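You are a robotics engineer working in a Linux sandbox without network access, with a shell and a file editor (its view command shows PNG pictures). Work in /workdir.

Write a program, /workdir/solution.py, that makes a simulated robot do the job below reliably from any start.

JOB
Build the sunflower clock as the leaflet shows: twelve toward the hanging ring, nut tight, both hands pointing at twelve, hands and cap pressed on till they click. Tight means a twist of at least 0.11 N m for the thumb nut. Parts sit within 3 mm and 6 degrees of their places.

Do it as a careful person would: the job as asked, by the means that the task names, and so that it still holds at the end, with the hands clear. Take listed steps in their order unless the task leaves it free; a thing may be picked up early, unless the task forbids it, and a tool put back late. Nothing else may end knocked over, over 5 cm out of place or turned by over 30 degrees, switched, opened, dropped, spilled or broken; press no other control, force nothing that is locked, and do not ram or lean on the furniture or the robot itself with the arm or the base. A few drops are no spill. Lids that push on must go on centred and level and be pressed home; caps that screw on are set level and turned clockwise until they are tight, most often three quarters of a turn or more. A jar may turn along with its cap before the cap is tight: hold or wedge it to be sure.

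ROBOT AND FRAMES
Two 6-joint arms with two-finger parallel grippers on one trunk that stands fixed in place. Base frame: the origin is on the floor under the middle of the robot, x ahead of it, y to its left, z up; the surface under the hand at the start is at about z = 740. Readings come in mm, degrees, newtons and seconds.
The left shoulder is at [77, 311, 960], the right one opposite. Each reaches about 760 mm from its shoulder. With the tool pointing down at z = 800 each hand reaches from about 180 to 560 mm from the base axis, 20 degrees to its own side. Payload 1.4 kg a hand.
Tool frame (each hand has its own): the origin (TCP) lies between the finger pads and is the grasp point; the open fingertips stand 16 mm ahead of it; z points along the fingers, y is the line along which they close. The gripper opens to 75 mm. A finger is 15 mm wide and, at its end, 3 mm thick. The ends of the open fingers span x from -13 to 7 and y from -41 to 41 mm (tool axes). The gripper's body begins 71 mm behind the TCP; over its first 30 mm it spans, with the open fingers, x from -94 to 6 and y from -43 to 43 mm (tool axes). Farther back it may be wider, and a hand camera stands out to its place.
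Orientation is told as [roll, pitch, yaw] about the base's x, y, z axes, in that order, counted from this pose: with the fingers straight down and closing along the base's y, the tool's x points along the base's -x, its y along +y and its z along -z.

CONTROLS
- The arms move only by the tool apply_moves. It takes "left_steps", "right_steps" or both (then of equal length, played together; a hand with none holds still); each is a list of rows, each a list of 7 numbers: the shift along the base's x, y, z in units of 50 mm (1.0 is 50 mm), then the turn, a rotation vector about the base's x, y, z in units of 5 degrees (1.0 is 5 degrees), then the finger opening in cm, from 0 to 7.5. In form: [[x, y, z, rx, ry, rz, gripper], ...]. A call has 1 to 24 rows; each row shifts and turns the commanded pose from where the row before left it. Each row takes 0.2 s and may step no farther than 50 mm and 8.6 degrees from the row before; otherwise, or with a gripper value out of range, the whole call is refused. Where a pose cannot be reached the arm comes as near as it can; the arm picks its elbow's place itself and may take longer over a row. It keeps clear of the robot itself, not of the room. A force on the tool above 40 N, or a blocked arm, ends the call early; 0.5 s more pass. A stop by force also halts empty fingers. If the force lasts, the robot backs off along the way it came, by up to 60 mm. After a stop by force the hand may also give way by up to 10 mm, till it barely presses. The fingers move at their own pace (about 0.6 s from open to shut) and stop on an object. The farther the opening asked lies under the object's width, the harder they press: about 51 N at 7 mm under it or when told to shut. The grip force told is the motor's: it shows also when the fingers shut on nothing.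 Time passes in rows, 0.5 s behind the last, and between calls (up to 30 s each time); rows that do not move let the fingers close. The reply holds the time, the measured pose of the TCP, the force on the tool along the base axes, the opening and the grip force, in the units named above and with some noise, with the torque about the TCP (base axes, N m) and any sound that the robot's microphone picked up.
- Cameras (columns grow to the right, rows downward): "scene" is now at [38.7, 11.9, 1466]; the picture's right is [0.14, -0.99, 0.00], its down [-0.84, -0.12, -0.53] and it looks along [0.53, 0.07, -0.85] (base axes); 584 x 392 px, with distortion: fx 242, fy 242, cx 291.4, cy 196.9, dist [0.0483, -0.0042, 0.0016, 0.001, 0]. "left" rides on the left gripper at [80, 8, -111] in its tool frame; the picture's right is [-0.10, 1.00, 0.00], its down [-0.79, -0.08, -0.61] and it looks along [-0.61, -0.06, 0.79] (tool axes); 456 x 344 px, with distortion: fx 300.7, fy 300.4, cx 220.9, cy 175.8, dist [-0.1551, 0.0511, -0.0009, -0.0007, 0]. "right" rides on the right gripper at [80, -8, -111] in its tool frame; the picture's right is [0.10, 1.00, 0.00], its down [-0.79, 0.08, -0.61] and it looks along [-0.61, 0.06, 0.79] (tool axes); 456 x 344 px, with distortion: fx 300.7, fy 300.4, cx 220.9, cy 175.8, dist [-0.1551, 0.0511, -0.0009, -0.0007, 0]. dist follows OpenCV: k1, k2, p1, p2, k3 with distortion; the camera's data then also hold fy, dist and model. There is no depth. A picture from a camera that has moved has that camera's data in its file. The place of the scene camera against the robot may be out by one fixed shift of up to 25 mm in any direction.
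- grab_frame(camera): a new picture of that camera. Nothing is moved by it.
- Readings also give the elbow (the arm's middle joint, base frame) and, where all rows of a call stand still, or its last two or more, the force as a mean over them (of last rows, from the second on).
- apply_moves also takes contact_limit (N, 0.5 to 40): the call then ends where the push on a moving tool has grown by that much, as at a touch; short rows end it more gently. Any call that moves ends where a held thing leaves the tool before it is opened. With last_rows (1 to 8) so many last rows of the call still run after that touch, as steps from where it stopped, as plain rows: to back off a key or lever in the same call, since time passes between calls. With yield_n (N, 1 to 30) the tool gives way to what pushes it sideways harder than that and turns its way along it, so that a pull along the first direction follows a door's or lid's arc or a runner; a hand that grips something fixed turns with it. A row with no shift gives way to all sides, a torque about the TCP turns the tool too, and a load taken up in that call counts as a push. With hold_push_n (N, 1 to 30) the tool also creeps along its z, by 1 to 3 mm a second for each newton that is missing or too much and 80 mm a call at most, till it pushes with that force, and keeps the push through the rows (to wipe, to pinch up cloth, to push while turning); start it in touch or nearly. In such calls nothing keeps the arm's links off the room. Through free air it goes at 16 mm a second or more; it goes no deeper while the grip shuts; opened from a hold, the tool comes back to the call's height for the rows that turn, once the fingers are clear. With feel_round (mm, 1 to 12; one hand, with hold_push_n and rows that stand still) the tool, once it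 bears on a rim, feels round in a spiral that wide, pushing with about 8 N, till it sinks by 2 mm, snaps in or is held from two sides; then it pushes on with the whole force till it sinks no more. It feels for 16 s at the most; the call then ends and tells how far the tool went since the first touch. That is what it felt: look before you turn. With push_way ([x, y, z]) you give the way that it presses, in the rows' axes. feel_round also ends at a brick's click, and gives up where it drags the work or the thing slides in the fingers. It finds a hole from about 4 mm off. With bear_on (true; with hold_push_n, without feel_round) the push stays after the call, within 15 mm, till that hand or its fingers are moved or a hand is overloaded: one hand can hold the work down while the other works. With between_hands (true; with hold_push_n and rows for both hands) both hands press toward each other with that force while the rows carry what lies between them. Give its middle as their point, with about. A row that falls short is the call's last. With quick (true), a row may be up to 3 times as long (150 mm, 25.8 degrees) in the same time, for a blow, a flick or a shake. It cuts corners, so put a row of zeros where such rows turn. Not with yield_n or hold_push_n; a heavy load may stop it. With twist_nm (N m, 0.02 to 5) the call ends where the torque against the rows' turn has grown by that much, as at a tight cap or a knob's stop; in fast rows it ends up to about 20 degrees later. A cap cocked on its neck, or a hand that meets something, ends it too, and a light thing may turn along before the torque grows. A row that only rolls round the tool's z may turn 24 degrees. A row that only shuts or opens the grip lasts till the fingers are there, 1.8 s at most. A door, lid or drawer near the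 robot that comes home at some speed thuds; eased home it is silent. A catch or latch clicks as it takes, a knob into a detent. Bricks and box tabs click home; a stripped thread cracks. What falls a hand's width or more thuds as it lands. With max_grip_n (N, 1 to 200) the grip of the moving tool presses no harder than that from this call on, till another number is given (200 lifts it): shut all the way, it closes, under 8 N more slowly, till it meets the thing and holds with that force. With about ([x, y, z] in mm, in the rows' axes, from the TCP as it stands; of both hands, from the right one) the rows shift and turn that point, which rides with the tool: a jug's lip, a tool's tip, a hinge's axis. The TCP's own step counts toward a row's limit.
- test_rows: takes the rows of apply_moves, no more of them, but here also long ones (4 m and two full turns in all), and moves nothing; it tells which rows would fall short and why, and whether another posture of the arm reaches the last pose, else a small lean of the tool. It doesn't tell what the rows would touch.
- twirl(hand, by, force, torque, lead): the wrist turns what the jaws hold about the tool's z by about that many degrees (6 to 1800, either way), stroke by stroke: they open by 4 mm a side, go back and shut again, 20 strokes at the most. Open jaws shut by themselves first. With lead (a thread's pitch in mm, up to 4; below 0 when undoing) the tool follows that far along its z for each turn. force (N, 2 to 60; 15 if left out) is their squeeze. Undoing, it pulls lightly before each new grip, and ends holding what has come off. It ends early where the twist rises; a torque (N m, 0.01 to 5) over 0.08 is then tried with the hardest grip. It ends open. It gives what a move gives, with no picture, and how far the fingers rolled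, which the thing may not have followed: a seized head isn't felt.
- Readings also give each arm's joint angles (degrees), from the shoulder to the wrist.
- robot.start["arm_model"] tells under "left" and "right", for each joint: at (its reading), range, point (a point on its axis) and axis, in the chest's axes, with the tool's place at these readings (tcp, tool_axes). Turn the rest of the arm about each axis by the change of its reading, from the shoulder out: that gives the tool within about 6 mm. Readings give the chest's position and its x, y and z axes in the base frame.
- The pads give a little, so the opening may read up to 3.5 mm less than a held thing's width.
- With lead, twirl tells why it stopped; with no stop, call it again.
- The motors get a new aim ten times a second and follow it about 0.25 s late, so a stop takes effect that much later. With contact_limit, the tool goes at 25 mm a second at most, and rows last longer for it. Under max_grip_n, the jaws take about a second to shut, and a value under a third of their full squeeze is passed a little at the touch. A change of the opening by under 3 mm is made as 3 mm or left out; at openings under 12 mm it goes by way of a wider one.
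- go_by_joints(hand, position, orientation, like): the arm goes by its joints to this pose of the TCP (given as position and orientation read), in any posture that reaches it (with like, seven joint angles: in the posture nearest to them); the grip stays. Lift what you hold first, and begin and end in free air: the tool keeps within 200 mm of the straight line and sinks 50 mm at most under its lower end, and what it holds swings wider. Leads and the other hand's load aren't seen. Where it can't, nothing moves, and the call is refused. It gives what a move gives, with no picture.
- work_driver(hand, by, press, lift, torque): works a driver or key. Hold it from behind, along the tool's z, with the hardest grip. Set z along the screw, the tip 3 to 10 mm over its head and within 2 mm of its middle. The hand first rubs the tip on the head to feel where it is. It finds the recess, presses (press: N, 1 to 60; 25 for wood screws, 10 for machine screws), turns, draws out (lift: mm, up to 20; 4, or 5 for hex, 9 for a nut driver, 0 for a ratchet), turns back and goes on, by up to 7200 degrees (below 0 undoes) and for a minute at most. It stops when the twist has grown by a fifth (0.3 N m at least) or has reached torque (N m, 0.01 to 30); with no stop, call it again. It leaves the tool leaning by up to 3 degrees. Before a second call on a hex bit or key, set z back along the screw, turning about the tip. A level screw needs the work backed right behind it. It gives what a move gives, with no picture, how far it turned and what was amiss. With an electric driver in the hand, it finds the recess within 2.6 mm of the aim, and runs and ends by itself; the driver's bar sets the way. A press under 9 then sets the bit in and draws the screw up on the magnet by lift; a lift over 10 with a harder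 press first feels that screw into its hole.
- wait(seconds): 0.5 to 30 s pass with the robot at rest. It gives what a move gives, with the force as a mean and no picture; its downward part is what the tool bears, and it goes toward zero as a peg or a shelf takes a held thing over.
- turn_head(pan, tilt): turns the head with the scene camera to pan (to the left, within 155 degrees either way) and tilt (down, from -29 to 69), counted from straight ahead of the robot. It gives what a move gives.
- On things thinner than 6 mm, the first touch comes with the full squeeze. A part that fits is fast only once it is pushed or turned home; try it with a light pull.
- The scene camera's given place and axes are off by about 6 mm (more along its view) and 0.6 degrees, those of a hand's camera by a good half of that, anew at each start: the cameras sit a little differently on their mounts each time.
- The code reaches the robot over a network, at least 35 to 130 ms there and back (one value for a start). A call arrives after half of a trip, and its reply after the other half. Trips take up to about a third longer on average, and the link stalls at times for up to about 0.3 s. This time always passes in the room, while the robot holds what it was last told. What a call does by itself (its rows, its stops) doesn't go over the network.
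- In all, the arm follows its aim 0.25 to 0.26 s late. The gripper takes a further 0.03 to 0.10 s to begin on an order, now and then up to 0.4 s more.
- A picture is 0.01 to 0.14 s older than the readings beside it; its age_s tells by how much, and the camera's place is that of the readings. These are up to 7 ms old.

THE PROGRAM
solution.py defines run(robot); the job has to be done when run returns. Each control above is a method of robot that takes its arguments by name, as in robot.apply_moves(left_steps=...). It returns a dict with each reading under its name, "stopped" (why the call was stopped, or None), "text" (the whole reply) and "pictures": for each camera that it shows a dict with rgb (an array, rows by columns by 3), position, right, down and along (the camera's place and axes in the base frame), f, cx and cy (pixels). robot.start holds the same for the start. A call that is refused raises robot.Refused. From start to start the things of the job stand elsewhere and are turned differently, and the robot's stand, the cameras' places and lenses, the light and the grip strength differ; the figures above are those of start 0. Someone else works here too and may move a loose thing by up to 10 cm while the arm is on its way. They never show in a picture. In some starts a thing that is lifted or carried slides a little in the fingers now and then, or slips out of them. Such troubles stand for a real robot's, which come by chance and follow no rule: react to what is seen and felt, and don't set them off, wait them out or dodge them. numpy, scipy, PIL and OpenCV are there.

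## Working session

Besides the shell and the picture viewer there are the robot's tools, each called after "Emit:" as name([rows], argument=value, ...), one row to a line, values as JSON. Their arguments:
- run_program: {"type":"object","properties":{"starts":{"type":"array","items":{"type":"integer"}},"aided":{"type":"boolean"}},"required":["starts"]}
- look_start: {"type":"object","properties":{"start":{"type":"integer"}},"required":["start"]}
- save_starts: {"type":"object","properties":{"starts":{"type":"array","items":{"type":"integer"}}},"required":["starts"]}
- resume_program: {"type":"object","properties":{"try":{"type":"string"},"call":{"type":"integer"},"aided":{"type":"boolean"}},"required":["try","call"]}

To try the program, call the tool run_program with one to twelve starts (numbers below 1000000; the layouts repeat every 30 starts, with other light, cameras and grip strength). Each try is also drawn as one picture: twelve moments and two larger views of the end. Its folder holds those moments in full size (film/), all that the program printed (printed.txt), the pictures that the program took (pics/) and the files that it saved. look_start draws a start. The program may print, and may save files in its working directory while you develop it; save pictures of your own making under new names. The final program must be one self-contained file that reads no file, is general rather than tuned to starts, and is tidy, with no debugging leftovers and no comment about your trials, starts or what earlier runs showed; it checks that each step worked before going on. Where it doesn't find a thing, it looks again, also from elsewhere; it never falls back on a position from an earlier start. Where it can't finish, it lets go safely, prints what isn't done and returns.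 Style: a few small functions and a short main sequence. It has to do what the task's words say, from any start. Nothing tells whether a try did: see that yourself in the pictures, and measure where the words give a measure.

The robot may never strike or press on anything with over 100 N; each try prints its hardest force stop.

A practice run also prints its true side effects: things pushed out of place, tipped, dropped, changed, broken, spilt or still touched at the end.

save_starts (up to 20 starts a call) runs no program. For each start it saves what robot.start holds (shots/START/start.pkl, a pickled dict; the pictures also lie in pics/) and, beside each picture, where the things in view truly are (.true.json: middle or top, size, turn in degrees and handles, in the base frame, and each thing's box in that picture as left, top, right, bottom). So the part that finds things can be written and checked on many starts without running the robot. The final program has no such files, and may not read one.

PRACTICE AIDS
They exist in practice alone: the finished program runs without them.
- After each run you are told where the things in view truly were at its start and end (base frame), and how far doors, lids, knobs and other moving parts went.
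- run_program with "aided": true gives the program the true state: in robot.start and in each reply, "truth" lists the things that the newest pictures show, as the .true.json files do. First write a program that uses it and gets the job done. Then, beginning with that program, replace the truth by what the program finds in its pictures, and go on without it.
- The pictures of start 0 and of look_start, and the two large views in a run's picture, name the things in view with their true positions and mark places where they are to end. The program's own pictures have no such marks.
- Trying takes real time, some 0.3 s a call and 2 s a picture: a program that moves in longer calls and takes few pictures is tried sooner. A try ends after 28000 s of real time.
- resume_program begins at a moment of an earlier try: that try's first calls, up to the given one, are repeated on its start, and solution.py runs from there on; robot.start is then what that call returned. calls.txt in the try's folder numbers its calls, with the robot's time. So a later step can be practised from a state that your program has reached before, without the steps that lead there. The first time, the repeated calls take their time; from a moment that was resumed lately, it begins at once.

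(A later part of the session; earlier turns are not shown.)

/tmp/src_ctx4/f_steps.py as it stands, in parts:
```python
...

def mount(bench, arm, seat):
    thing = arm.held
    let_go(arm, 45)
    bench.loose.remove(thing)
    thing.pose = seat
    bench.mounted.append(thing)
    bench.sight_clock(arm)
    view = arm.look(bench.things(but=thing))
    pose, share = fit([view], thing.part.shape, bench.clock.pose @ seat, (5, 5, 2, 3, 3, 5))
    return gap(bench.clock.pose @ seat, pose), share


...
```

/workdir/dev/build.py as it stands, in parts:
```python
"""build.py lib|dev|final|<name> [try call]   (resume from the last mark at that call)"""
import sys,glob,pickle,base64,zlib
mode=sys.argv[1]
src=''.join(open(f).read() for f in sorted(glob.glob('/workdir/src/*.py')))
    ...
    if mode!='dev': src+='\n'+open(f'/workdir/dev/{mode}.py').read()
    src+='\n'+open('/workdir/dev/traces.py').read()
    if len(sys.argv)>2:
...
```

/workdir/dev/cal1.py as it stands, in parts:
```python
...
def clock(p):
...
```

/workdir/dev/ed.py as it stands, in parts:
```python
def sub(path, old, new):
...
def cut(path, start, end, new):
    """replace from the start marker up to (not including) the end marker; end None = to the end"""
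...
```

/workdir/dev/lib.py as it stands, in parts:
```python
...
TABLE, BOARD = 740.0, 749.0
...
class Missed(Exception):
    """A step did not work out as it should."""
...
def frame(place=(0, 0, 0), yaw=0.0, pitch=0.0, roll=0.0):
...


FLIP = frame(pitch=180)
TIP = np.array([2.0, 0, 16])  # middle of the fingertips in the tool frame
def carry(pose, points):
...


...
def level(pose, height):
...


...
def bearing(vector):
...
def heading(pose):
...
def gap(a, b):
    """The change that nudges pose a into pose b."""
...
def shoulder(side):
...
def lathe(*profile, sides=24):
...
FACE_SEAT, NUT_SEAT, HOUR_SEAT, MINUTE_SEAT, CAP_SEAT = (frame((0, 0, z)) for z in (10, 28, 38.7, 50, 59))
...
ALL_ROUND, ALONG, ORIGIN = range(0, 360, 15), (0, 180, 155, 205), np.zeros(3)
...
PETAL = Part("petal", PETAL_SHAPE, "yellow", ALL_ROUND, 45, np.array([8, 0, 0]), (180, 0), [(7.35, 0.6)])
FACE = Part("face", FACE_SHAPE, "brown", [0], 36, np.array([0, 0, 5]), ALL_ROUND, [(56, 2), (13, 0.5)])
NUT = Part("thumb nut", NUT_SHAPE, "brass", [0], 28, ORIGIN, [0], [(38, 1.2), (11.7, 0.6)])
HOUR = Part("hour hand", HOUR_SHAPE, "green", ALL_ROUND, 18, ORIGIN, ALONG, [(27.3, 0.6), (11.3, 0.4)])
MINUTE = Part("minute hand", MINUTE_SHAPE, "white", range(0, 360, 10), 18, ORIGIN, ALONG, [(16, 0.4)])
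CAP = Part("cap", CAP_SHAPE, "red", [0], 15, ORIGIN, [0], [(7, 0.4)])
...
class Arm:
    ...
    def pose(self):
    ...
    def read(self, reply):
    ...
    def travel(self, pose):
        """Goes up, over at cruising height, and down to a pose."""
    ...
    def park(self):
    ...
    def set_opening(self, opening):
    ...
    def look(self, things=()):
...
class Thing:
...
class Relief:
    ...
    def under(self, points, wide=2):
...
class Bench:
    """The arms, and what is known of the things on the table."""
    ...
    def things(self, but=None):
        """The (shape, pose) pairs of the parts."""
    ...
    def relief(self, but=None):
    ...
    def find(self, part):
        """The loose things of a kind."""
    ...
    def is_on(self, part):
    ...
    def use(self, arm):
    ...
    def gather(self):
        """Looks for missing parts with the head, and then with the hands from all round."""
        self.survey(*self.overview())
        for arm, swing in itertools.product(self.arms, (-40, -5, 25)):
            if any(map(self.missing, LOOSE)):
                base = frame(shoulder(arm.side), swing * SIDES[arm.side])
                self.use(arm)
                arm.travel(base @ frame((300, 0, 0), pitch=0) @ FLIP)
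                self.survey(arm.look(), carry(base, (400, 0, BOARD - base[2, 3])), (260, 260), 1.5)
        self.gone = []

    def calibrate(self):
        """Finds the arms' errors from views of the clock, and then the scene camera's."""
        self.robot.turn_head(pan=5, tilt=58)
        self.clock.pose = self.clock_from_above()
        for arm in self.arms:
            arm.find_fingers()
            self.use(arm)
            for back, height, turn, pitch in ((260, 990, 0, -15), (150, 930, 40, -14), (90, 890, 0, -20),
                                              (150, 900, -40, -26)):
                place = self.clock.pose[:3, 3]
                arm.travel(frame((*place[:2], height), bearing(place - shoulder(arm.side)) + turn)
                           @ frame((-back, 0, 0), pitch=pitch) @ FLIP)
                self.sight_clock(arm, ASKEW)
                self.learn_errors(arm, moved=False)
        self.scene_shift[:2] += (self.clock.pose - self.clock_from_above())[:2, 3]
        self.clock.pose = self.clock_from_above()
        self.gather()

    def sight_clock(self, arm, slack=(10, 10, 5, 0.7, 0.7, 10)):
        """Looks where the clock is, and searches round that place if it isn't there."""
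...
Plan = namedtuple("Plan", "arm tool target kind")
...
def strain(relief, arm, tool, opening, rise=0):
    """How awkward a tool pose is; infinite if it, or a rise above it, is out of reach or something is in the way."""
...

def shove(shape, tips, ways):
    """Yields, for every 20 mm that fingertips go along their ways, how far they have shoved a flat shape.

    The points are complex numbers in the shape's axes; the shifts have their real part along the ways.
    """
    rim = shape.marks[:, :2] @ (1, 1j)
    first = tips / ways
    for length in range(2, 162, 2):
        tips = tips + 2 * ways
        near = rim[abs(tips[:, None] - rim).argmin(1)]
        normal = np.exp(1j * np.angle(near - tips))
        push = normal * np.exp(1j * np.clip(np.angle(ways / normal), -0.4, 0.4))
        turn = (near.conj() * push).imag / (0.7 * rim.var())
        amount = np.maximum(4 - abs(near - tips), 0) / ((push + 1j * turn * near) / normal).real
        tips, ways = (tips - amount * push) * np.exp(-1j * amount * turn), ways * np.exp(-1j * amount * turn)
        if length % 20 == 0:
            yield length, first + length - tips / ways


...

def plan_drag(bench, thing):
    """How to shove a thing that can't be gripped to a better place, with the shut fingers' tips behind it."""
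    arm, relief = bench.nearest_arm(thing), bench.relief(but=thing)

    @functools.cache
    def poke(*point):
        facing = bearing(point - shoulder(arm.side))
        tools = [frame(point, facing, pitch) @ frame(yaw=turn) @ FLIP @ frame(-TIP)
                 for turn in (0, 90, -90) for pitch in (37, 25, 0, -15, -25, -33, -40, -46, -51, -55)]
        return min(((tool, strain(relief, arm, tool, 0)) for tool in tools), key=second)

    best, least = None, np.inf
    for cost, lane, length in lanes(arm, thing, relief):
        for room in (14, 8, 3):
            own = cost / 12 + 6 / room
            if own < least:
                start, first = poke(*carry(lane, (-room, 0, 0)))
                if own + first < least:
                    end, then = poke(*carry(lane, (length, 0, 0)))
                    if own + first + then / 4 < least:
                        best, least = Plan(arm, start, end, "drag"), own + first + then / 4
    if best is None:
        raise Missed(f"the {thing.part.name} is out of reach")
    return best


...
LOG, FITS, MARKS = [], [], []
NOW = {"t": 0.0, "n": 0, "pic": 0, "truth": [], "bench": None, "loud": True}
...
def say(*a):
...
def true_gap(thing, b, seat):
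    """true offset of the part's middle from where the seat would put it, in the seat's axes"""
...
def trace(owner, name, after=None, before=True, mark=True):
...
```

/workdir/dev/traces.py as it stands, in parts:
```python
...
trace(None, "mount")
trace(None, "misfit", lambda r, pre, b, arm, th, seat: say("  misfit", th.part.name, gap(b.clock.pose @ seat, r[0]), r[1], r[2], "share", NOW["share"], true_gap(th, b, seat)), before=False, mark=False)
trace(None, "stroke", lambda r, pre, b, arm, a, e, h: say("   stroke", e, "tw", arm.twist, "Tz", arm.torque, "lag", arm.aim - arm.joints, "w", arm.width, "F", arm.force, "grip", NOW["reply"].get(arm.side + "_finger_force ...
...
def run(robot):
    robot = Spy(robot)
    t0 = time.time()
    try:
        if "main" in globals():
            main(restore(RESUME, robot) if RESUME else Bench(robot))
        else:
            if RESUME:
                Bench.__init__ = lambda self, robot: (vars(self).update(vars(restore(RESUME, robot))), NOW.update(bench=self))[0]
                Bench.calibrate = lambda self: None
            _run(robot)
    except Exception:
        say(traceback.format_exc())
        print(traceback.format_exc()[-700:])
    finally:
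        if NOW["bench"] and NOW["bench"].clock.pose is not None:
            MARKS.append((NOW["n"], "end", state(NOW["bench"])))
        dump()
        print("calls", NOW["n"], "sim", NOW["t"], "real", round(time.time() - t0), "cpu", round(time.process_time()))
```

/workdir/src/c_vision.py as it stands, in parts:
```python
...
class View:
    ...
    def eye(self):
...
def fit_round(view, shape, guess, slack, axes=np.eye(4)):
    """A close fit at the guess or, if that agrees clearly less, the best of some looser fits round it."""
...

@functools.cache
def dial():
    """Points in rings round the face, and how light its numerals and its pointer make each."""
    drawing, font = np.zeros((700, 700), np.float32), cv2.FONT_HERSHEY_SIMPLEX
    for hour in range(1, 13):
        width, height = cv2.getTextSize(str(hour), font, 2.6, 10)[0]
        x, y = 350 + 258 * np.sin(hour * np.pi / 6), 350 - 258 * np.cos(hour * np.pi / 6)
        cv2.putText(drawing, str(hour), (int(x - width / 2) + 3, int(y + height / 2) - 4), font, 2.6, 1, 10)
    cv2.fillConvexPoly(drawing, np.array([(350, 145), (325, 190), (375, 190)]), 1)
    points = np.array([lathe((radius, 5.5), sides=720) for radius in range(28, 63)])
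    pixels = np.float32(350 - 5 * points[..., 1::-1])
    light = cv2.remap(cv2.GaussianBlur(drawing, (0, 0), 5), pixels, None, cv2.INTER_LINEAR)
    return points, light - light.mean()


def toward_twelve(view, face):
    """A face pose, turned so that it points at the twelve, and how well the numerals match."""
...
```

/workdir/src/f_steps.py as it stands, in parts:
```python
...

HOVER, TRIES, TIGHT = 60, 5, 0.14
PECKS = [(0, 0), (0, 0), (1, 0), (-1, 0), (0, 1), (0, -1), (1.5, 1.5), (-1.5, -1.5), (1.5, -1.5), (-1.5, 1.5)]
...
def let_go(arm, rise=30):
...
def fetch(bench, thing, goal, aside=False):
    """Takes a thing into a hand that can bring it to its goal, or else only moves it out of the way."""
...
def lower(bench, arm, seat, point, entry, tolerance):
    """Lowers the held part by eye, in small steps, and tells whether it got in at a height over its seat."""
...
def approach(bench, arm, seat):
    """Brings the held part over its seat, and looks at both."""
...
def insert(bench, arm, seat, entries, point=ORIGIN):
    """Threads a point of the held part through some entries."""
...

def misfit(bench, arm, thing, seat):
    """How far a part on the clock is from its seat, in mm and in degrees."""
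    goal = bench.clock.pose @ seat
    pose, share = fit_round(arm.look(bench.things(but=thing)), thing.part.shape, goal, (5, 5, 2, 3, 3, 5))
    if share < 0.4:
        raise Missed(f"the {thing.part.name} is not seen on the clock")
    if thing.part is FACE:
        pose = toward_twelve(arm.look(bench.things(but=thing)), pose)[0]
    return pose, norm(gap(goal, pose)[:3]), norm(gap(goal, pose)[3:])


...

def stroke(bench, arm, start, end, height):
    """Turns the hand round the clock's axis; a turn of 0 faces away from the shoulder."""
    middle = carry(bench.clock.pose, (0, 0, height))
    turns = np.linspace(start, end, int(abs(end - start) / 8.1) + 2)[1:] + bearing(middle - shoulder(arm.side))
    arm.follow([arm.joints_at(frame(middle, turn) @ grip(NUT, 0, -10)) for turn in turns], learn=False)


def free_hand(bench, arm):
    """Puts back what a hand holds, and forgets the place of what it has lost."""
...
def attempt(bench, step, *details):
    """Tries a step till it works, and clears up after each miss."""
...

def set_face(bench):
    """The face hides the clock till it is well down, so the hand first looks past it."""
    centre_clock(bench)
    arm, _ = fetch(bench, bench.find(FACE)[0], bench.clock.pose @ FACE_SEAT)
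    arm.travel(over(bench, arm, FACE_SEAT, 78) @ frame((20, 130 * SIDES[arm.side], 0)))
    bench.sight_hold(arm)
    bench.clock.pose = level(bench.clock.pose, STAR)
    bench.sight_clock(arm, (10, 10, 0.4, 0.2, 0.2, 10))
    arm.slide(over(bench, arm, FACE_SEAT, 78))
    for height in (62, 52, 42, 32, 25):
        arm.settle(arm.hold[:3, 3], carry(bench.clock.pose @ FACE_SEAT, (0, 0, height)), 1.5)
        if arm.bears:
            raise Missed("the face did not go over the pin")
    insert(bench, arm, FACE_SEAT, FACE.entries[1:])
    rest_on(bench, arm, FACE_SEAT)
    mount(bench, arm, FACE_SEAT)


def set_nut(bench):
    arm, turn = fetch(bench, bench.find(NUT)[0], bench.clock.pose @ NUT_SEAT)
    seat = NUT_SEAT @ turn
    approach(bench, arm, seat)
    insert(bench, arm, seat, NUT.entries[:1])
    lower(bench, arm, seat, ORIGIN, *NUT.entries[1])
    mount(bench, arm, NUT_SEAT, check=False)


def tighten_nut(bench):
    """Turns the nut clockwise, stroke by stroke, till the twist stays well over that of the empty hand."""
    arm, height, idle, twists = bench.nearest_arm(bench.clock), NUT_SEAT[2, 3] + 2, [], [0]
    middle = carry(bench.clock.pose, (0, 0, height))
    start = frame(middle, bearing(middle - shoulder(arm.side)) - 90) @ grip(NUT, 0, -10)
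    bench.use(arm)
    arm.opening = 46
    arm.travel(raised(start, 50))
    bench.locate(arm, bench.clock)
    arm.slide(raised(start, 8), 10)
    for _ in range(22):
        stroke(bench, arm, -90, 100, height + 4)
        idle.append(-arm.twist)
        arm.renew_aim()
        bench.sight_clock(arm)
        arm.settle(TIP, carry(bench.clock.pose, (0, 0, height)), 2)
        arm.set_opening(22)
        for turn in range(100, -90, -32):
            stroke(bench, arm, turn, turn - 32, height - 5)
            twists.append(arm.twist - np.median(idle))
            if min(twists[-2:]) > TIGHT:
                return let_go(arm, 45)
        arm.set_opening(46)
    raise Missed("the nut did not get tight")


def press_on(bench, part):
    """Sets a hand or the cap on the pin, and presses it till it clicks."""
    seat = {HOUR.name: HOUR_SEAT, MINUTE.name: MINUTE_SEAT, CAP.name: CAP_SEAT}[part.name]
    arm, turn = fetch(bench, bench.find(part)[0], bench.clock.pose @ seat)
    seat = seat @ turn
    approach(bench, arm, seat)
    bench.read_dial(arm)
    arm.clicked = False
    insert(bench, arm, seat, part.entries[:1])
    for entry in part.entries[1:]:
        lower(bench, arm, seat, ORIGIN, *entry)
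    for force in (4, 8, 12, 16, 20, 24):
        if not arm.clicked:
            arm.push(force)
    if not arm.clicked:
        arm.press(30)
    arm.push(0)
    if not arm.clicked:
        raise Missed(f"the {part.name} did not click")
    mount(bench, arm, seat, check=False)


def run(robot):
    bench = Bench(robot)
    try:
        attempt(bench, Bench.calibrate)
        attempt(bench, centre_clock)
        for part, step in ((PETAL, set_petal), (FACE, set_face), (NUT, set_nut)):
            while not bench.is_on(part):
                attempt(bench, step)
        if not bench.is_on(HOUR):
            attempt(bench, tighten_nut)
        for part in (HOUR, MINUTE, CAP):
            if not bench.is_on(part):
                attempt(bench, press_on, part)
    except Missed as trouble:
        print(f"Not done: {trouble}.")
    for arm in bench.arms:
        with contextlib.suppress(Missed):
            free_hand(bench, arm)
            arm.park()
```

```bash
cd /workdir/dev && python3 - <<'E'
from ed import *
cut('e','def shove(shape','def plan_drag(','''def shove(shape, tips, way):
    """Yields, for every 20 mm that each of some fingertips goes one way, the pose it has shoved a flat shape into.

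    The tips and the way are complex numbers in the shape's axes.
    """
    rim, places, turns = shape.marks[:, :2] @ (1, 1j), 0 * tips, 0 * tips.real
    for length in range(2, 162, 2):
        spins = np.exp(1j * turns)
        own = (tips + length * way - places) / spins
        near = rim[abs(own[:, None] - rim).argmin(1)]
        normal = np.exp(1j * np.angle(near - own))
        push = normal * np.exp(1j * np.clip(np.angle(way / spins / normal), -0.4, 0.4))
        turn = (near.conj() * push).imag / (0.7 * rim.var())
        amount = np.maximum(4 - abs(near - own), 0) / ((push + 1j * turn * near) / normal).real
        places, turns = places + amount * push * spins, turns + amount * turn
        if length % 20 == 0:
            yield length, [frame((z.real, z.imag, 0), np.degrees(angle)) for z, angle in zip(places, turns)]


def lanes(arm, thing, relief):
    """Ways to shove a thing, the best first: the cost, a frame at the thing's rim with x along the way, how far."""
    marks, flat = thing.part.shape.marks[:, :3], level(thing.pose, 0)
    rim = carry(thing.pose, marks)
    floor = BOARD if relief.under(rim).max() > TABLE else TABLE
    handle, base = (-20 * (thing.part is PETAL), 0, 0), lathe((25, 0), sides=8)

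    def awkward(pose):
        far = norm((carry(pose, handle) - shoulder(arm.side))[:2]) - 470
        return (max(far, 290 - pose[0, 3], 0) + 40 * (relief.under(carry(pose, base)).min() < floor)
                + 30 * (relief.under(carry(pose, marks[::4]), 12).max() > floor))

    found = []
    for yaw in range(0, 360, 15):
        lane, cost = frame((*flat[:2, 3], floor), yaw), 0
        x, y, _ = carry(inv(lane), rim).T
        tips = np.array([x[abs(y - aside) < 5].min() - 5 + 1j * aside for aside in np.arange(y.min(), y.max(), 4)])
        way = np.exp(1j * np.radians(yaw - heading(flat)))
        for length, moves in shove(thing.part.shape, tips * way, way):
            cost += 1 + 4 * max(relief.under(rim + length * lane[:3, 0]).max() - floor, 0)
            ends = np.convolve([awkward(flat @ move) for move in (np.eye(4), *moves, np.eye(4))], [1 / 3] * 3, "valid")
            found += [(cost + end, lane @ frame((tip.real, tip.imag, 0)), length)
                      for end, tip, move in zip(ends, tips, moves) if norm(move[:2, 3]) > 20]
    return sorted(found, key=itemgetter(0))


''')
E
python3 build.py lib; (python3 mock.py $(seq 0 14) > /tmp/m1.txt & python3 mock.py $(seq 15 29) > /tmp/m2.txt; wait); cat /tmp/m1.txt /tmp/m2.txt | sed 's/p \[(585,329)[^|]*|//; s/p \[(660,329)[^|]*|//'; grep -h "585,329" /tmp/m1.txt | head -3
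```

```text
0 3 p [(561,504)D541/-104 tip[ 7. 41.] D579 way-37 len134 >D492/-54] l25 l10 l10|p [(640,330)D581/87 tip[  2. -41.] D622 way-3 len174 >D444/158] l33 l10 110
1 6 p [(585,454)D547/74 tip[ 22. -39.] D591 way14 len114 >D454/76] l25 l10|p [(660,329)D601/87 tip[  2. -41.] D642 way-3 len174 >D464/159] l33 l10 166
2 6 p [(588,501)D565/-109 tip[ 5. 41.] D602 way-36 len174 >D496/-53] l25 l10 l10|p [(658,455)D618/74 tip[ 26. -38.] D662 way15 len174 >D512/160] l40 l10|p [(732,397)D679/-101 tip[-13.  31.] D714 way7 len168 >D558/-34] l55 l24 l10 109
3 4 p [(687,330)D628/96 tip[ -9. -39.] D667 way-3 len174 >D503/36] l40 l10 l10 166
4 4 p [(726,454)D684/82 tip[ -5. -33.] D718 way-13 len168 >D556/26] l55 l24 l10 110
5 4 p [(668,482)D635/-137 tip[-17.  37.] D673 way-32 len174 >D551/-52] l46 l33 l10 110
6 3 p [(585,229)D530/98 tip[-25. -32.] D565 way-7 len114 >D486/21] l15 l10 l10|p [(674,435)D629/-73 tip[11. 42.] D672 way3 len154 >D496/-110] l46 l10 110
7 4 p [(667,342)D608/60 tip[ 20. -39.] D653 way-4 len174 >D460/113] l40 l10|p [(705,488)D672/-130 tip[-30.  29.] D713 way-1 len174 >D567/-32] l55 l33 l10 110
8 2 p [(585,329)D526/87 tip[ -6. -40.] D565 way-3 len74 >D473/61] l15 l10 l10 110
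9 5 p [(578,532)D568/-85 tip[-32.  28.] D595 way51 len174 >D516/-10] l25 l16 l10|p [(694,476)D658/137 tip[-24. -33.] D698 way14 len174 >D518/76] l51 l3 166
10 4 p [(671,465)D633/137 tip[-32. -28.] D675 way-0 len174 >D498/62] l46 l10 l10 110
11 3 p [(583,432)D539/82 tip[ 12. -41.] D582 way1 len94 >D469/119] l25 l10|p [(652,275)D593/92 tip[ -2. -40.] D633 way2 len174 >D448/46] l33 l10 l10|p [(689,400)D637/72 tip[ 19. -40.] D681 way6 len174 >D502/139] l46 l10 110
12 4 p [(726,506)D697/86 tip[-30. -22.] D720 way-47 len168 >D650/-14] l55 l40 l10 110
13 3 p [(657,527)D639/-63 tip[ 3. 42.] D678 way24 len174 >D499/-114] l46 l10 110
14 4 p [(624,568)D624/62 tip[ 27. -38.] D671 way5 len174 >D496/140] l46 l10|p [(715,545)D699/120 tip[  6. -31.] D723 way39 len163 >D615/-168] l55 l40 l10 165
15 5 p [(684,473)D648/60 tip[ 22. -39.] D692 way-0 len134 >D531/63] l51 l16 l10 110
16 4 p [(585,229)D530/98 tip[-28. -30.] D564 way-22 len94 >D481/45] l15 l10 l10|p [(660,229)D604/97 tip[ -2. -40.] D644 way7 len174 >D458/50] l33 l10 l10|p [(729,286)D669/95 tip[ -5. -39.] D712 way1 len174 >D529/42] l55 l24 l10 110
17 4 p [(707,488)D674/-73 tip[ 4. 41.] D715 way14 len174 >D532/-141] l55 l16 166
18 4 p [(579,333)D520/86 tip[-32. -27.] D546 way-19 len94 >D489/12] l15 l10 l10|p [(654,333)D595/87 tip[  2. -41.] D636 way-3 len174 >D458/158] l33 l10|p [(675,510)D650/144 tip[-22. -34.] D688 way26 len154 >D542/80] l46 [(581,450)D542/82 tip[-29. -29.] D568 way-46 len114 >D500/29] l15 l10 l10 110
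19 3 p [(639,475)D605/-110 tip[-35.  25.] D641 way28 len174 >D527/-5] l33 l16 l10|p [(669,331)D610/130 tip[-31. -28.] D652 way-3 len174 >D494/42] l40 l10 l10|p [(726,467)D686/-88 tip[-12.  32.] D720 way16 len168 >D580/-23] l55 l33 l10 109
20 7 p [(576,525)D563/96 tip[ 34. -35.] D596 way51 len154 >D480/78] l25 l10|p [(660,454)D619/76 tip[ 26. -38.] D663 way16 len174 >D518/163] l40 l16|p [(733,467)D694/83 tip[ -6. -28.] D723 way-14 len163 >D572/25] l55 l33 l10 166
21 4 p [(674,521)D653/94 tip[ -5. -40.] D692 way-5 len134 >D537/119] l51 l24 110
22 1 p [(683,494)D653/-43 tip[31. 37.] D700 way13 len174 >D549/-133] l51 l24 108
23 4 p [(585,454)D547/74 tip[ 22. -39.] D591 way14 len114 >D454/76] l25 l10|p [(710,516)D685/71 tip[ 14. -35.] D722 way-3 len168 >D574/148] l55 l33 76
24 3 p [(585,454)D547/74 tip[ 22. -39.] D591 way14 len114 >D454/76] l25 l10 110
25 3 p [(671,517)D648/-98 tip[-25.  32.] D684 way25 len174 >D555/-20] l46 l24 l10|p [(711,393)D658/-106 tip[-8. 39.] D697 way-8 len174 >D534/-46] l51 l24 l10 110
26 2 p [(642,334)D583/86 tip[  3. -41.] D624 way-3 len174 >D447/158] l33 l10|p [(701,481)D666/-67 tip[20. 40.] D711 way-1 len174 >D536/-142] l55 l16 109
27 4 p [(585,454)D547/74 tip[ 22. -39.] D591 way14 len114 >D454/76] l25 l10|p [(680,491)D649/122 tip[-18. -37.] D689 way13 len174 >D541/42] l46 l24 l10 110
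28 3 *p [(333,-23)D389/-143 tip[-13. -38.] D378 way105 len74 >D410/-135] r15 r10|p [(637,331)D578/86 tip[  3. -41.] D619 way-3 len154 >D452/144] l33 l10|p [(659,499)D631/-75 tip[ 4. 41.] D672 way12 len174 >D489/-143] l40 l10 164
29 4 p [(616,487)D587/-97 tip[10. 41.] D627 way-19 len174 >D463/-165] l33 l10|p [(727,498)D696/141 tip[ -7. -29.] D720 way43 len163 >D600/79] l55 [(650,409)D600/85 tip[ 20. -39.] D642 way20 len174 >D477/147] l33 l10 -159
1 6 p [(585,329)D526/87 tip[-21. -35.] D560 way-33 len94 >D464/82] l15 l10|p [(585,454)D547/74 tip[ 22. -39.] D591 way14 len114 >D454/76] l25 l10|p [(660,329)D601/87 tip[  2. -41.] D642 way-3 len174 >D464/159] l33 l10 166
3 4 p [(585,329)D526/87 tip[-28. -30.] D555 way-33 len94 >D485/34] l15 l10 l10|p [(687,330)D628/96 tip[ -9. -39.] D667 way-3 len174 >D503/36] l40 l10 l10 166
4 4 p [(585,329)D526/87 tip[-34. -26.] D551 way-33 len114 >D519/72] l15 l3|p [(660,329)D601/87 tip[  2. -41.] D642 way-3 len174 >D464/159] l33 l10|p [(726,454)D684/82 tip[ -5. -33.] D718 way-13 len168 >D556/26] l55 l24 l10 110
```

```bash
cd /workdir/runs && cat 03[3-5]*/say.txt | grep ">>" | sed 's/^\[[^]]*\] *//; s/[0-9]\+/N/g' | cut -c1-200 | sort | uniq -c | sort -rn | head -12; grep -h "MISSED" 035*/say.txt | sed 's/^\[[^]]*\] *//' | cut -c1-80 | sort | uniq -c | sort -rn; for d in 035*; do grep -B6 "not where it was" $d/say.txt | grep "fetch\|drag\|set_down\|MISSED\|located" | cut -c1-130 | sed "s/^/$d /"; done | head -70
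```

```text
     16 >> apply_moves heard: snap
      3 >> apply_moves stopped in row N (left hand): the force on the tool passed its limit at N N (the readings are from after the stop); the commanded pose is now the measured one
      1 >> apply_moves stopped in row N (right hand): the force on the tool passed its limit at N N (the readings are from after the stop); the commanded pose is now the measured one
      1 >> apply_moves left hand out of reach, approached as far as the arm can: row N (row N: the arm would meet the robot's body; short by N.N mm and N.N degrees)
      1 >> apply_moves left hand out of reach, approached as far as the arm can: row N (row N: the arm can't take that pose from this posture; short by N.N mm and N.N degrees)
     15 MISSED in close_in the petal is out of reach
      8 MISSED in locate the petal is not where it was
      8 MISSED in insert the cap did not go in
      8 MISSED in fetch the petal can't be brought to its place
      3 MISSED in edge the left arm was stopped: stopped in row 2 (left hand): the force
      2 MISSED in sight the petal is not where it was
      2 MISSED in set_petal the petal was not found
      2 MISSED in press_on the cap did not click
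      1 MISSED in pick the fingers did not get down beside the petal
      1 MISSED in mount the petal does not sit right
      1 MISSED in insert the minute hand did not go in
      1 MISSED in edge the right arm was stopped: stopped in row 2 (right hand): the for
      1 MISSED in close_in no grip on the minute hand was found
035_start14 [50 72s] set_down R [250.  122.5 740.   60. ]
035_start14 [55 83s] fetch  petal[351.9  32.8 744.5 144. ] [476.2  88.5 773.   67.4]
035_start14 [61 96s]   located petal[350.2  28.6 746.8 144.3] tilt 7.09 true [350.0, 30.0, 751.0] 144.0 tilt 8
035_start14 [63 98s]   MISSED in sight the petal is not where it was
035_start14 [84 130s] set_down R [250.  122.5 740.   30. ]
035_start14 [89 140s] fetch  petal[350.2  28.6 746.8 144.3] [476.2  88.5 773.   67.4]
035_start14 [95 153s]   MISSED in locate the petal is not where it was
035_start14 [708 1142s]   -> drag L tool[741.8 476.6 758.2 104.4] lean 55 to[623.5 372.6 764.5 -82.9]
035_start14 [708 1142s] drag petal[ 768.   454.9  741.4 -145.5] L [741.8 476.6 758.2 -75.6] [623.5 372.6 764.5 -82.9]
035_start14 [717 1166s]   MISSED in locate the petal is not where it was
035_start17 [297 353s]   -> drag L tool[607.7 377.7 764.5 -81.7] lean 15 to[537.2 257.4 764.5  85.1]
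035_start17 [297 353s] drag petal[584.2 333.2 748.8  90.5] L [607.7 377.7 764.5  98.3] [537.2 257.4 764.5  85.1]
035_start17 [305 371s]   MISSED in locate the petal is not where it was
035_start19 [445 582s]   -> drag L tool[712.9 548.8 749.2 110.7] lean 55 to[734.1 433.  750.1 -79. ]
035_start19 [445 582s] drag petal[ 760.9  560.1  741.5 -119.6] L [712.9 548.8 749.2 -69.3] [734.1 433.  750.1 -79. ]
035_start19 [453 604s]   MISSED in locate the petal is not where it was
035_start20 [349 420s]   -> drag L tool[579.9 575.7 763.5 -61.9] lean 25 to[550.  400.6 764.5 101.8]
035_start20 [349 420s] drag petal[575.6 528.3 749.1 119.1] L [579.9 575.7 763.5 118.1] [550.  400.6 764.5 101.8]
035_start20 [357 437s]   MISSED in locate the petal is not where it was
035_start21 [37 48s] fetch  petal[ 357.8  -88.   745.5 -141.5] [481.2 -68.7 773.  -67.8]
035_start21 [40 56s]   located petal[ 360.8  -87.3  744.3 -141.4] tilt 7.74 true [360.0, -86.0, 751.0] -142.0 tilt 8
035_start21 [42 58s]   MISSED in sight the petal is not where it was
035_start23 [526 697s]   -> drag L tool[690.6 584.8 758.2 114.1] lean 55 to[663.2 411.5 762.4 -79.7]
035_start23 [526 697s] drag petal[708.1 523.  750.5  90.4] L [690.6 584.8 758.2 -65.9] [663.2 411.5 762.4 -79.7]
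035_start23 [535 721s]   MISSED in locate the petal is not where it was
035_start23 [549 749s]   -> drag L tool[695.5 578.8 758.2 113.5] lean 55 to[668.1 405.5 762.4 -80.3]
035_start23 [549 749s] drag petal[712.2 512.5 751.   96.1] L [695.5 578.8 758.2 -66.5] [668.1 405.5 762.4 -80.3]
035_start23 [558 774s]   MISSED in locate the petal is not where it was
035_start4 [701 1138s]   -> drag L tool[762.7 391.4 758.2  97.2] lean 55 to[599.6 392.3 764.5 -80.5]
035_start4 [701 1138s] drag petal[743.9 399.  740.3  81.3] L [762.7 391.4 758.2 -82.8] [599.6 392.3 764.5 -80.5]
035_start4 [710 1162s]   MISSED in locate the petal is not where it was
```

```bash
cd /workdir/dev && python3 - <<'E'
from ed import *
cut('e','    @functools.cache\n    def poke','    if best is None:','''    @functools.cache
    def poke(turn, *point):
        tools = [frame(point, bearing(point - shoulder(arm.side)), pitch) @ frame(yaw=turn) @ FLIP @ frame(-TIP)
                 for pitch in (37, 25, 0, -15, -25, -33, -40, -46, -51, -55)]
        return min(((tool, strain(relief, arm, tool, 0)) for tool in tools), key=second)

    best, least = None, np.inf
    for (cost, lane, length), room, turn in itertools.product(lanes(arm, thing, relief), (14, 8, 3), (0, 90, -90)):
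        own = cost / 12 + 6 / room
        if own < least:
            start, first = poke(turn, *carry(lane, (-room, 0, 0)))
            if own + first < least:
                end, then = poke(turn, *carry(lane, (length, 0, 0)))
                if own + first + then / 4 < least:
                    best, least = Plan(arm, start, end, "drag"), own + first + then / 4
''')
E
python3 build.py lib; python3 fits.py 035_start14 61 63 95 shape=PETAL s=1.3 cols=3; cp /tmp/a.png /tmp/b.png;  python3 fits.py 035_start21 40 42 shape=PETAL s=1.3 cols=3; cp /tmp/a.png /tmp/c.png; python3 fits.py 035_start17 305 shape=PETAL s=1.3 cols=3 all=1; cp /tmp/a.png /tmp/d.png; python3 fits.py 035_start20 357 shape=PETAL s=1.3 cols=3; python3 -c "
import cv2,numpy as np
I=[cv2.imread(f'/tmp/{x}.png') for x in 'bcda'];I[1][:,-593:]=I[3][:,:593];cv2.imwrite('/tmp/a.png',np.vstack([I[0],I[1],I[2][:447]]))"
```

```text
3
2
8
1
```

View /tmp/a.png

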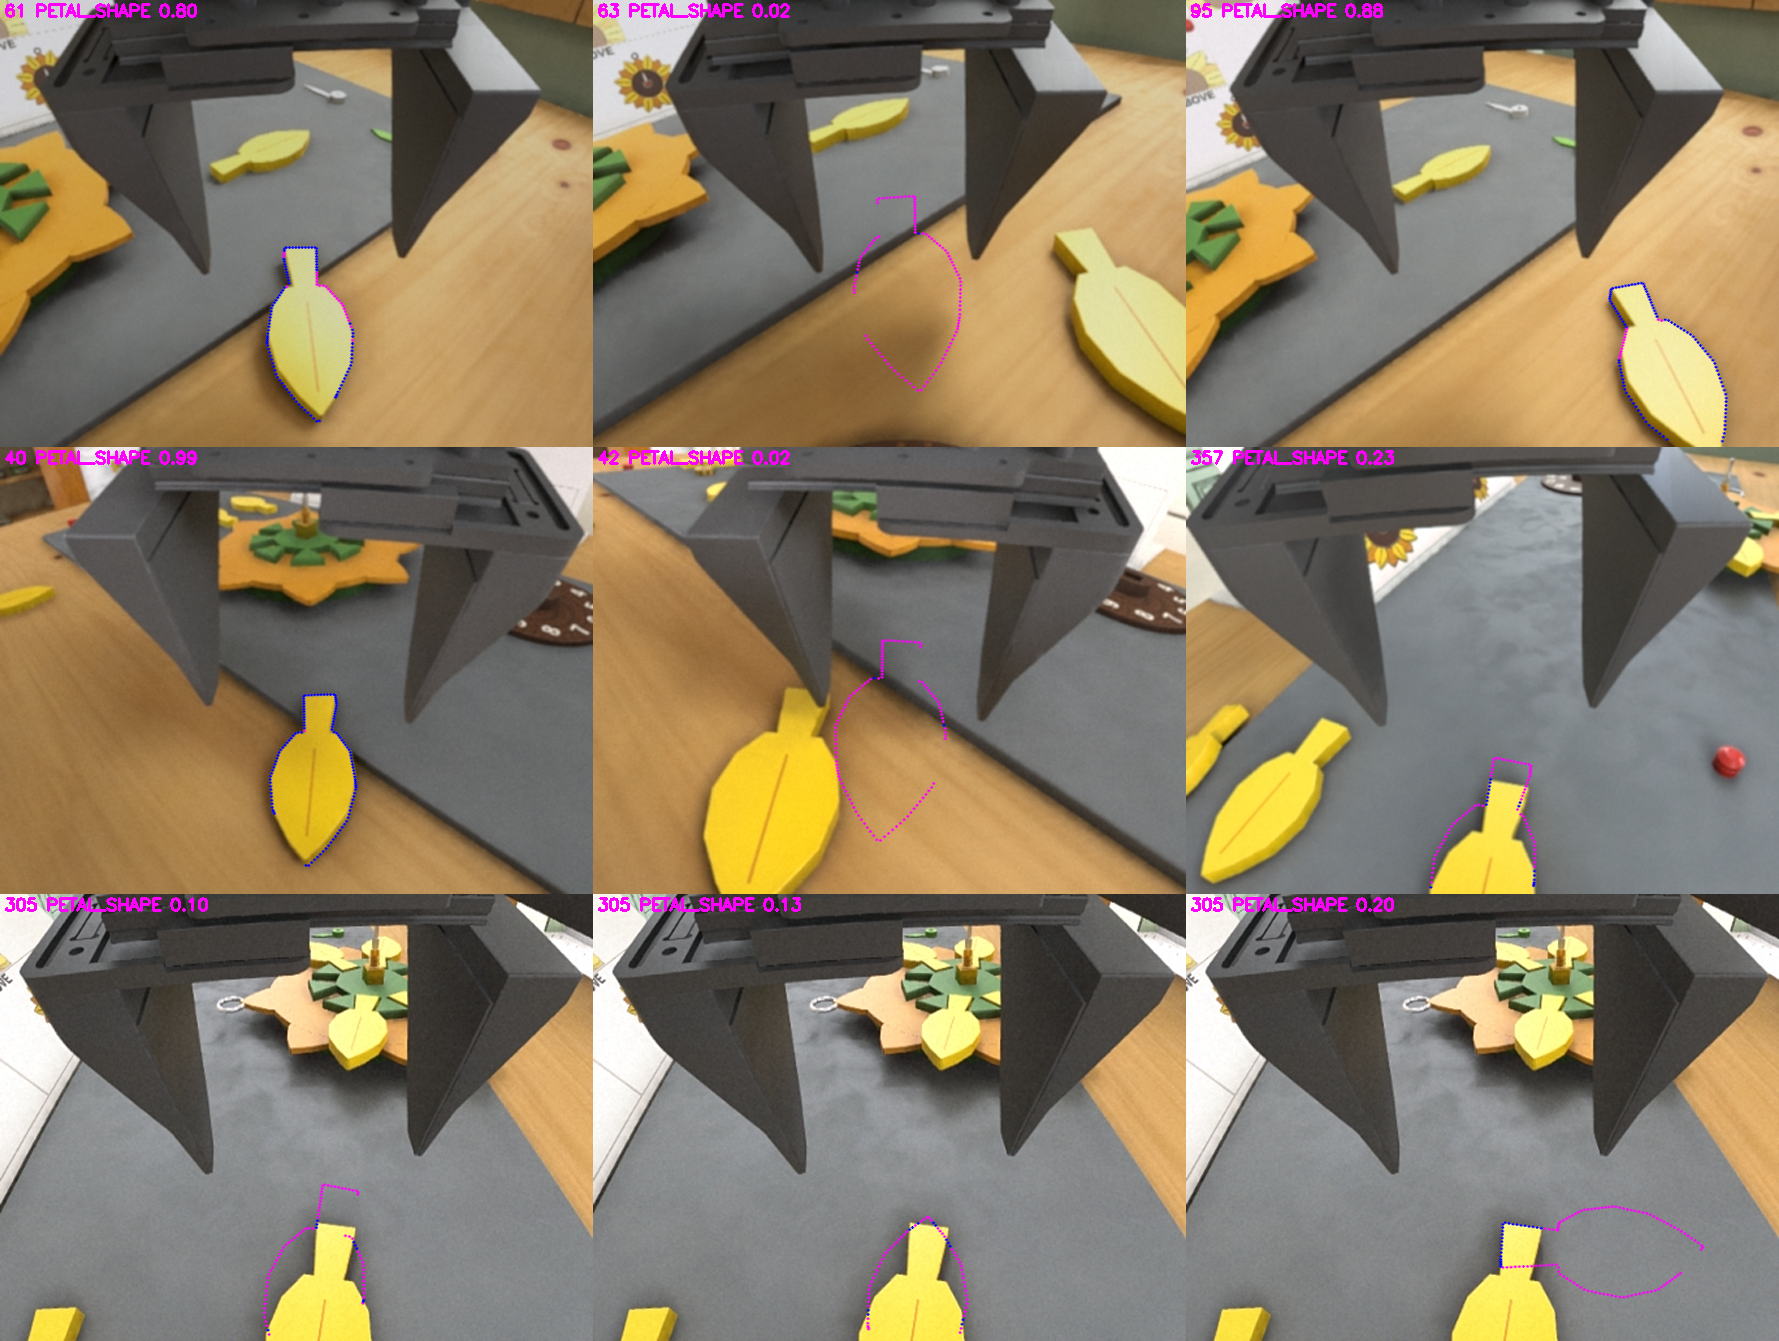

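```bash
cd /workdir/dev && python3 - <<'E'
from ed import *
cut('f','def misfit(','def stroke(','''def is_seated(bench, arm, thing, seat):
    """Whether a hand's camera sees a part at its seat on the clock."""
    view, goal = arm.look(bench.things(but=thing)), bench.clock.pose @ seat
    pose, share = fit_round(view, thing.part.shape, goal, (5, 5, 2, 3, 3, 5))
    miss = gap(goal, toward_twelve(view, pose)[0] if thing.part is FACE else pose)
    return share > 0.4 and norm(miss[:3]) < 2.8 and norm(miss[3:]) < 5


def mount(bench, arm, seat):
    """Lets go of the held part on its seat. One that only lies there gets a second look."""
    thing = arm.held
    let_go(arm, 45)
    if thing.part in (PETAL, FACE):
        bench.sight_clock(arm)
        if not is_seated(bench, arm, thing, seat):
            raise Missed(f"the {thing.part.name} does not sit right")
    bench.loose.remove(thing)
    thing.pose = seat
    bench.mounted.append(thing)


def strays(bench):
    """Looks at the clock with one hand after the other, and tells which parts are not at their seats."""
    doubtful = bench.mounted
    for arm in bench.arms:
        if doubtful:
            bench.face_clock(arm, 150, 940, 0, -12)
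            bench.sight_clock(arm)
            doubtful = [thing for thing in doubtful if not is_seated(bench, arm, thing, thing.pose)]
    return doubtful


''')
sub('f',"if thing.part in (PETAL, FACE):","if thing.part is PETAL or thing.part is FACE:")
sub('e','''            self.use(arm)
            for back, height, turn, pitch in ((260, 990, 0, -15), (150, 930, 40, -14), (90, 890, 0, -20),
                                              (150, 900, -40, -26)):
                place = self.clock.pose[:3, 3]
                arm.travel(frame((*place[:2], height), bearing(place - shoulder(arm.side)) + turn)
                           @ frame((-back, 0, 0), pitch=pitch) @ FLIP)
''','''            for stand in ((260, 990, 0, -15), (150, 930, 40, -14), (90, 890, 0, -20), (150, 900, -40, -26)):
                self.face_clock(arm, *stand)
''')
sub('e','''    def calibrate(self):''','''    def face_clock(self, arm, back, height, turn, pitch):
        """Brings a hand to where its camera sees the clock."""
        place = self.clock.pose[:3, 3]
        self.use(arm)
        arm.opening = 75
        arm.travel(frame((*place[:2], height), bearing(place - shoulder(arm.side)) + turn)
                   @ frame((-back, 0, 0), pitch=pitch) @ FLIP)

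    def calibrate(self):''')
cut('f','def set_nut(','def tighten_nut(','''def set_petals(bench):
    """Sets petals till all eight are seen in their slots."""
    for _ in range(3):
        while not bench.is_on(PETAL):
            attempt(bench, set_petal)
        for petal in attempt(bench, strays):
            bench.mounted.remove(petal)
            bench.loose.append(Thing(PETAL, bench.clock.pose @ petal.pose))
        if bench.is_on(PETAL):
            return
    raise Missed("the petals do not stay in their slots")


def set_nut(bench):
    arm, turn = fetch(bench, bench.find(NUT)[0], bench.clock.pose @ NUT_SEAT)
    seat = NUT_SEAT @ turn
    approach(bench, arm, seat)
    insert(bench, arm, seat, NUT.entries[:1])
    lower(bench, arm, seat, ORIGIN, *NUT.entries[1])
    mount(bench, arm, NUT_SEAT)


''')
s=open('/workdir/src/f_steps.py').read()
i,j=s.index('def set_petals('),s.index('def set_nut(');blk=s[i:j];s=s[:i]+s[j:]
s=s.replace('def set_face(',blk+'def set_face(')
open('/workdir/src/f_steps.py','w').write(s)
sub('f','''        arm.set_opening(22)
''','''        arm.set_opening(22)
        if arm.width < 24:
            bench.mounted.pop()
            raise Missed("the nut is not on the pin")
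''')
cut('f','def press_on(','    arm, turn = fetch(bench, bench.find(part)','''def screw_on_nut(bench):
    if not bench.is_on(NUT):
        set_nut(bench)
    tighten_nut(bench)


def press_on(bench, part, seat):
    """Sets a hand or the cap on the pin, and presses it till it clicks."""
''')
sub('f','mount(bench, arm, seat, check=False)','mount(bench, arm, seat)')
cut('f','def run(robot)',None,'''def run(robot):
    bench = Bench(robot)
    try:
        attempt(bench, Bench.calibrate)
        attempt(bench, centre_clock)
        set_petals(bench)
        attempt(bench, set_face)
        attempt(bench, screw_on_nut)
        for part, seat in ((HOUR, HOUR_SEAT), (MINUTE, MINUTE_SEAT), (CAP, CAP_SEAT)):
            attempt(bench, press_on, part, seat)
        if wrong := attempt(bench, strays):
            raise Missed("not seen in place: " + ", ".join(thing.part.name for thing in wrong))
        print("The clock is built.")
    except Missed as trouble:
        print(f"Not done: {trouble}. On the clock: {[thing.part.name for thing in bench.mounted]}.")
    for arm in bench.arms:
        with contextlib.suppress(Missed):
            free_hand(bench, arm)
            arm.park()
''')
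sub('f','HOVER, TRIES, TIGHT = 60, 5, 0.14','HOVER, TRIES, TIGHT = 60, 6, 0.14')
s=open('traces.py').read()
i=s.index('trace(None, "misfit"');j=s.index('\n',i)
s=s[:i]+'''trace(None, "is_seated", lambda r, pre, b, arm, th, seat: say("  seated", r, th.part.name, gap(b.clock.pose @ seat, FITS[-1]["pose"]), "share", NOW["share"], true_gap(th, b, seat)), before=False, mark=False)
trace(None, "strays")'''+s[j:]
s=s.replace('''                Bench.calibrate = lambda self: None
''','''                Bench.calibrate = lambda self: None
                for n, done in (("set_petals", FACE), ("set_face", FACE), ("screw_on_nut", HOUR), ("centre_clock", FACE)):
                    globals()[n] = lambda b, f=globals()[n], done=done: b.is_on(done) or f(b)
                globals()["press_on"] = lambda b, part, seat, f=press_on: b.is_on(part) or f(b, part, seat)
''')
open('traces.py','w').write(s)
E
python3 build.py dev && python3 mock.py 12 29 && grep "stroke" ../runs/035_start1/say.txt | tail -16 | cut -c1-150;  grep "stroke" ../runs/035_start6/say.txt | tail -9 | cut -c1-150; grep -h "stroke" ../runs/035_start*/say.txt | grep -v "stroke 100" | awk '{for(i=1;i<NF;i++) if($i=="w") print $(i+1)}' | sort -n | sed -n '1p;$p'
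```

```text
12 4 p [(585,329)D526/87 tip[-28. -30.] D555 way-33 len94 >D485/34] l15 l10 l10|p [(726,506)D697/86 tip[-30. -22.] D720 way-47 len168 >D650/-14] l55 l40 l10 110
29 4 p [(616,487)D587/-97 tip[10. 41.] D627 way-19 len174 >D463/-165] l33 l10|p [(660,329)D601/87 tip[  2. -41.] D642 way-3 len174 >D464/159] l33 l10|p [(727,498)D696/141 tip[ -7. -29.] D720 way43 len163 >D600/79] l55 [(650,409)D600/85 tip[ 20. -39.] D642 way20 len174 >D477/147] l33 l10 -159
[777 964s]    stroke 4 tw 0.17 Tz 0.1 lag [-0.2  1.9 -0.7 -1.8 -0.6 -1.4] w 26.6 F [-5.3  3.4  2.4] grip 32.8 tip [-0.5  2.1 30.3] head 111.88 [([455.
[778 966s]    stroke -28 tw 0.18 Tz 0.09 lag [-0.2  1.8  1.3  0.1 -0.5 -1.5] w 26.6 F [ 0.8 -0.4  7.8] grip 32.7 tip [-0.4  2.  29.8] head 111.88 [([4
[779 968s]    stroke -60 tw 0.19 Tz 0.09 lag [-0.4 -1.3  0.9  0.5 -0.2 -1.6] w 26.6 F [ 6.7 -4.7  0.5] grip 33.0 tip [-0.4  0.9 31.7] head 111.88 [([4
[780 970s]    stroke -92 tw 0.16 Tz 0.1 lag [-0.3 -1.3  0.8  0.6 -0.6 -1.3] w 26.6 F [ 8.4 -7.   0.6] grip 32.2 tip [-0.7  0.5 31.6] head 111.88 [([45
[783 977s]    stroke 100 tw -0.11 Tz -0.02 lag [ 0.5 -2.   0.6  0.8 -0.8  1.1] w 45.7 F [ 8.4 -6.5 -1.4] grip 0.0 tip [ 1.4  1.2 34.2] head 111.88 [([
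[789 983s]    stroke 68 tw 0.12 Tz 0.06 lag [-0.1  1.7 -0.6 -1.8 -0.4 -1. ] w 26.3 F [-4.6  3.5  2. ] grip 32.5 tip [-1.3  2.3 29.8] head 111.89 [([45
[790 985s]    stroke 36 tw 0.19 Tz 0.13 lag [-0.2  1.7 -0.5 -2.  -0.3 -1.4] w 26.3 F [-8.6  6.5  0.7] grip 32.3 tip [-0.8  2.6 29.7] head 111.89 [([45
[791 986s]    stroke 4 tw 0.15 Tz 0.07 lag [-0.2  1.7 -0.6 -2.  -0.5 -1.3] w 26.3 F [-4.7  3.5  0.8] grip 32.0 tip [-0.   2.1 29.8] head 111.89 [([455
[792 988s]    stroke -28 tw 0.18 Tz 0.1 lag [-0.3  1.6  1.4 -0.  -0.5 -1.4] w 26.3 F [1.4 0.2 7.3] grip 32.7 tip [ 0.   1.8 29.4] head 111.89 [([455.0
[793 990s]    stroke -60 tw 0.15 Tz 0.09 lag [-0.4 -1.3  0.8  0.6 -0.4 -1.2] w 26.3 F [ 5.5 -4.1  0.4] grip 32.3 tip [-0.1  0.5 31.1] head 111.89 [([4
[794 992s]    stroke -92 tw 0.16 Tz 0.07 lag [-0.3 -1.4  1.   0.7 -0.6 -1.5] w 26.3 F [ 7.  -5.   0.5] grip 31.5 tip [-0.8 -0.2 31.1] head 111.89 [([4
[797 999s]    stroke 100 tw -0.14 Tz -0.09 lag [ 0.4 -2.1  0.7  0.5 -0.8  1.1] w 46.4 F [ 3.8 -3.5 -1. ] grip 0.1 tip [ 3.1  1.7 33.1] head 111.89 [([
[802 1005s]    stroke 68 tw 0.12 Tz 0.07 lag [-0.1  1.6 -0.3 -2.1 -0.4 -0.9] w 27.0 F [-7.8  4.8  1.6] grip 32.7 tip [-1.3  2.3 30. ] head 111.89 [([4
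[803 1006s]    stroke 36 tw 0.21 Tz 0.12 lag [-0.2  1.7 -0.6 -2.  -0.4 -1.7] w 27.0 F [-7.6  5.6  1.1] grip 32.8 tip [-1.   2.6 30. ] head 111.89 [([4
[804 1008s]    stroke 4 tw 0.33 Tz 0.27 lag [-0.3  1.8 -0.7 -1.8 -0.5 -2.2] w 27.0 F [-7.8  6.1  1.5] grip 33.5 tip [-0.5  1.8 29.8] head 111.89 [([45
[805 1009s]    stroke -28 tw 0.41 Tz 0.31 lag [-0.4  1.7  1.3  0.4 -0.1 -2.9] w 26.3 F [ 1.2 -0.1  4.6] grip 29.5 tip [-1.4  1.8 29.3] head 111.89 [([
[772 1046s]    stroke 36 tw 0.16 Tz 0.11 lag [-0.1  1.7 -1.1 -1.5 -0.3 -1.2] w 26.4 F [-5.5  3.1  1.4] grip 30.2 tip [-1.4  1.  29.4] head 109.2 [([45
[773 1048s]    stroke 4 tw 0.19 Tz 0.09 lag [-0.   1.7  1.  -1.4 -0.4 -1.6] w 26.4 F [ 0.6 -1.3  5.4] grip 29.9 tip [-1.6  2.  29.1] head 109.2 [([452
[774 1050s]    stroke -28 tw 0.19 Tz 0.1 lag [-0.1 -1.1  0.8  0.8 -0.2 -1.6] w 26.4 F [ 9.9 -7.4  1.3] grip 30.2 tip [-1.7  1.8 30.7] head 109.2 [([45
[775 1052s]    stroke -60 tw 0.18 Tz 0.09 lag [-0.2 -1.2  0.9  0.8  0.  -1.5] w 26.4 F [ 6.5 -4.8  1.1] grip 30.4 tip [-1.4  1.5 30.3] head 109.2 [([4
[776 1054s]    stroke -92 tw 0.19 Tz 0.1 lag [-0.1 -1.1  0.6  1.1 -0.2 -1.6] w 26.4 F [ 6.1 -4.3 -0.7] grip 30.5 tip [-1.4  1.6 30.1] head 109.2 [([45
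[779 1062s]    stroke 100 tw -0.14 Tz -0.06 lag [ 0.4 -1.8 -0.1  0.9 -0.6  1.2] w 46.2 F [ 4.7 -3.4 -0.8] grip 0.1 tip [ 5.1  3.3 31.1] head 109.2 [([
[785 1069s]    stroke 68 tw 0.16 Tz 0.1 lag [-0.1  1.4 -0.5 -2.1 -0.3 -1.2] w 26.7 F [-8.4  5.4 -0.3] grip 38.5 tip [-1.2  1.4 29.8] head 109.22 [([45
[786 1070s]    stroke 36 tw 0.29 Tz 0.23 lag [-0.1  1.5 -0.7 -2.  -0.3 -2. ] w 26.7 F [-8.   4.9  1.9] grip 38.3 tip [-1.6  1.9 29.5] head 109.22 [([4
[787 1073s]    stroke 4 tw 0.35 Tz 0.31 lag [-0.2  1.5  1.3 -1.3 -0.  -2.2] w 26.1 F [-0.5 -0.5  5.9] grip 29.4 tip [-3.1  1.  28.9] head 109.22 [([45
26.1
27.0
```

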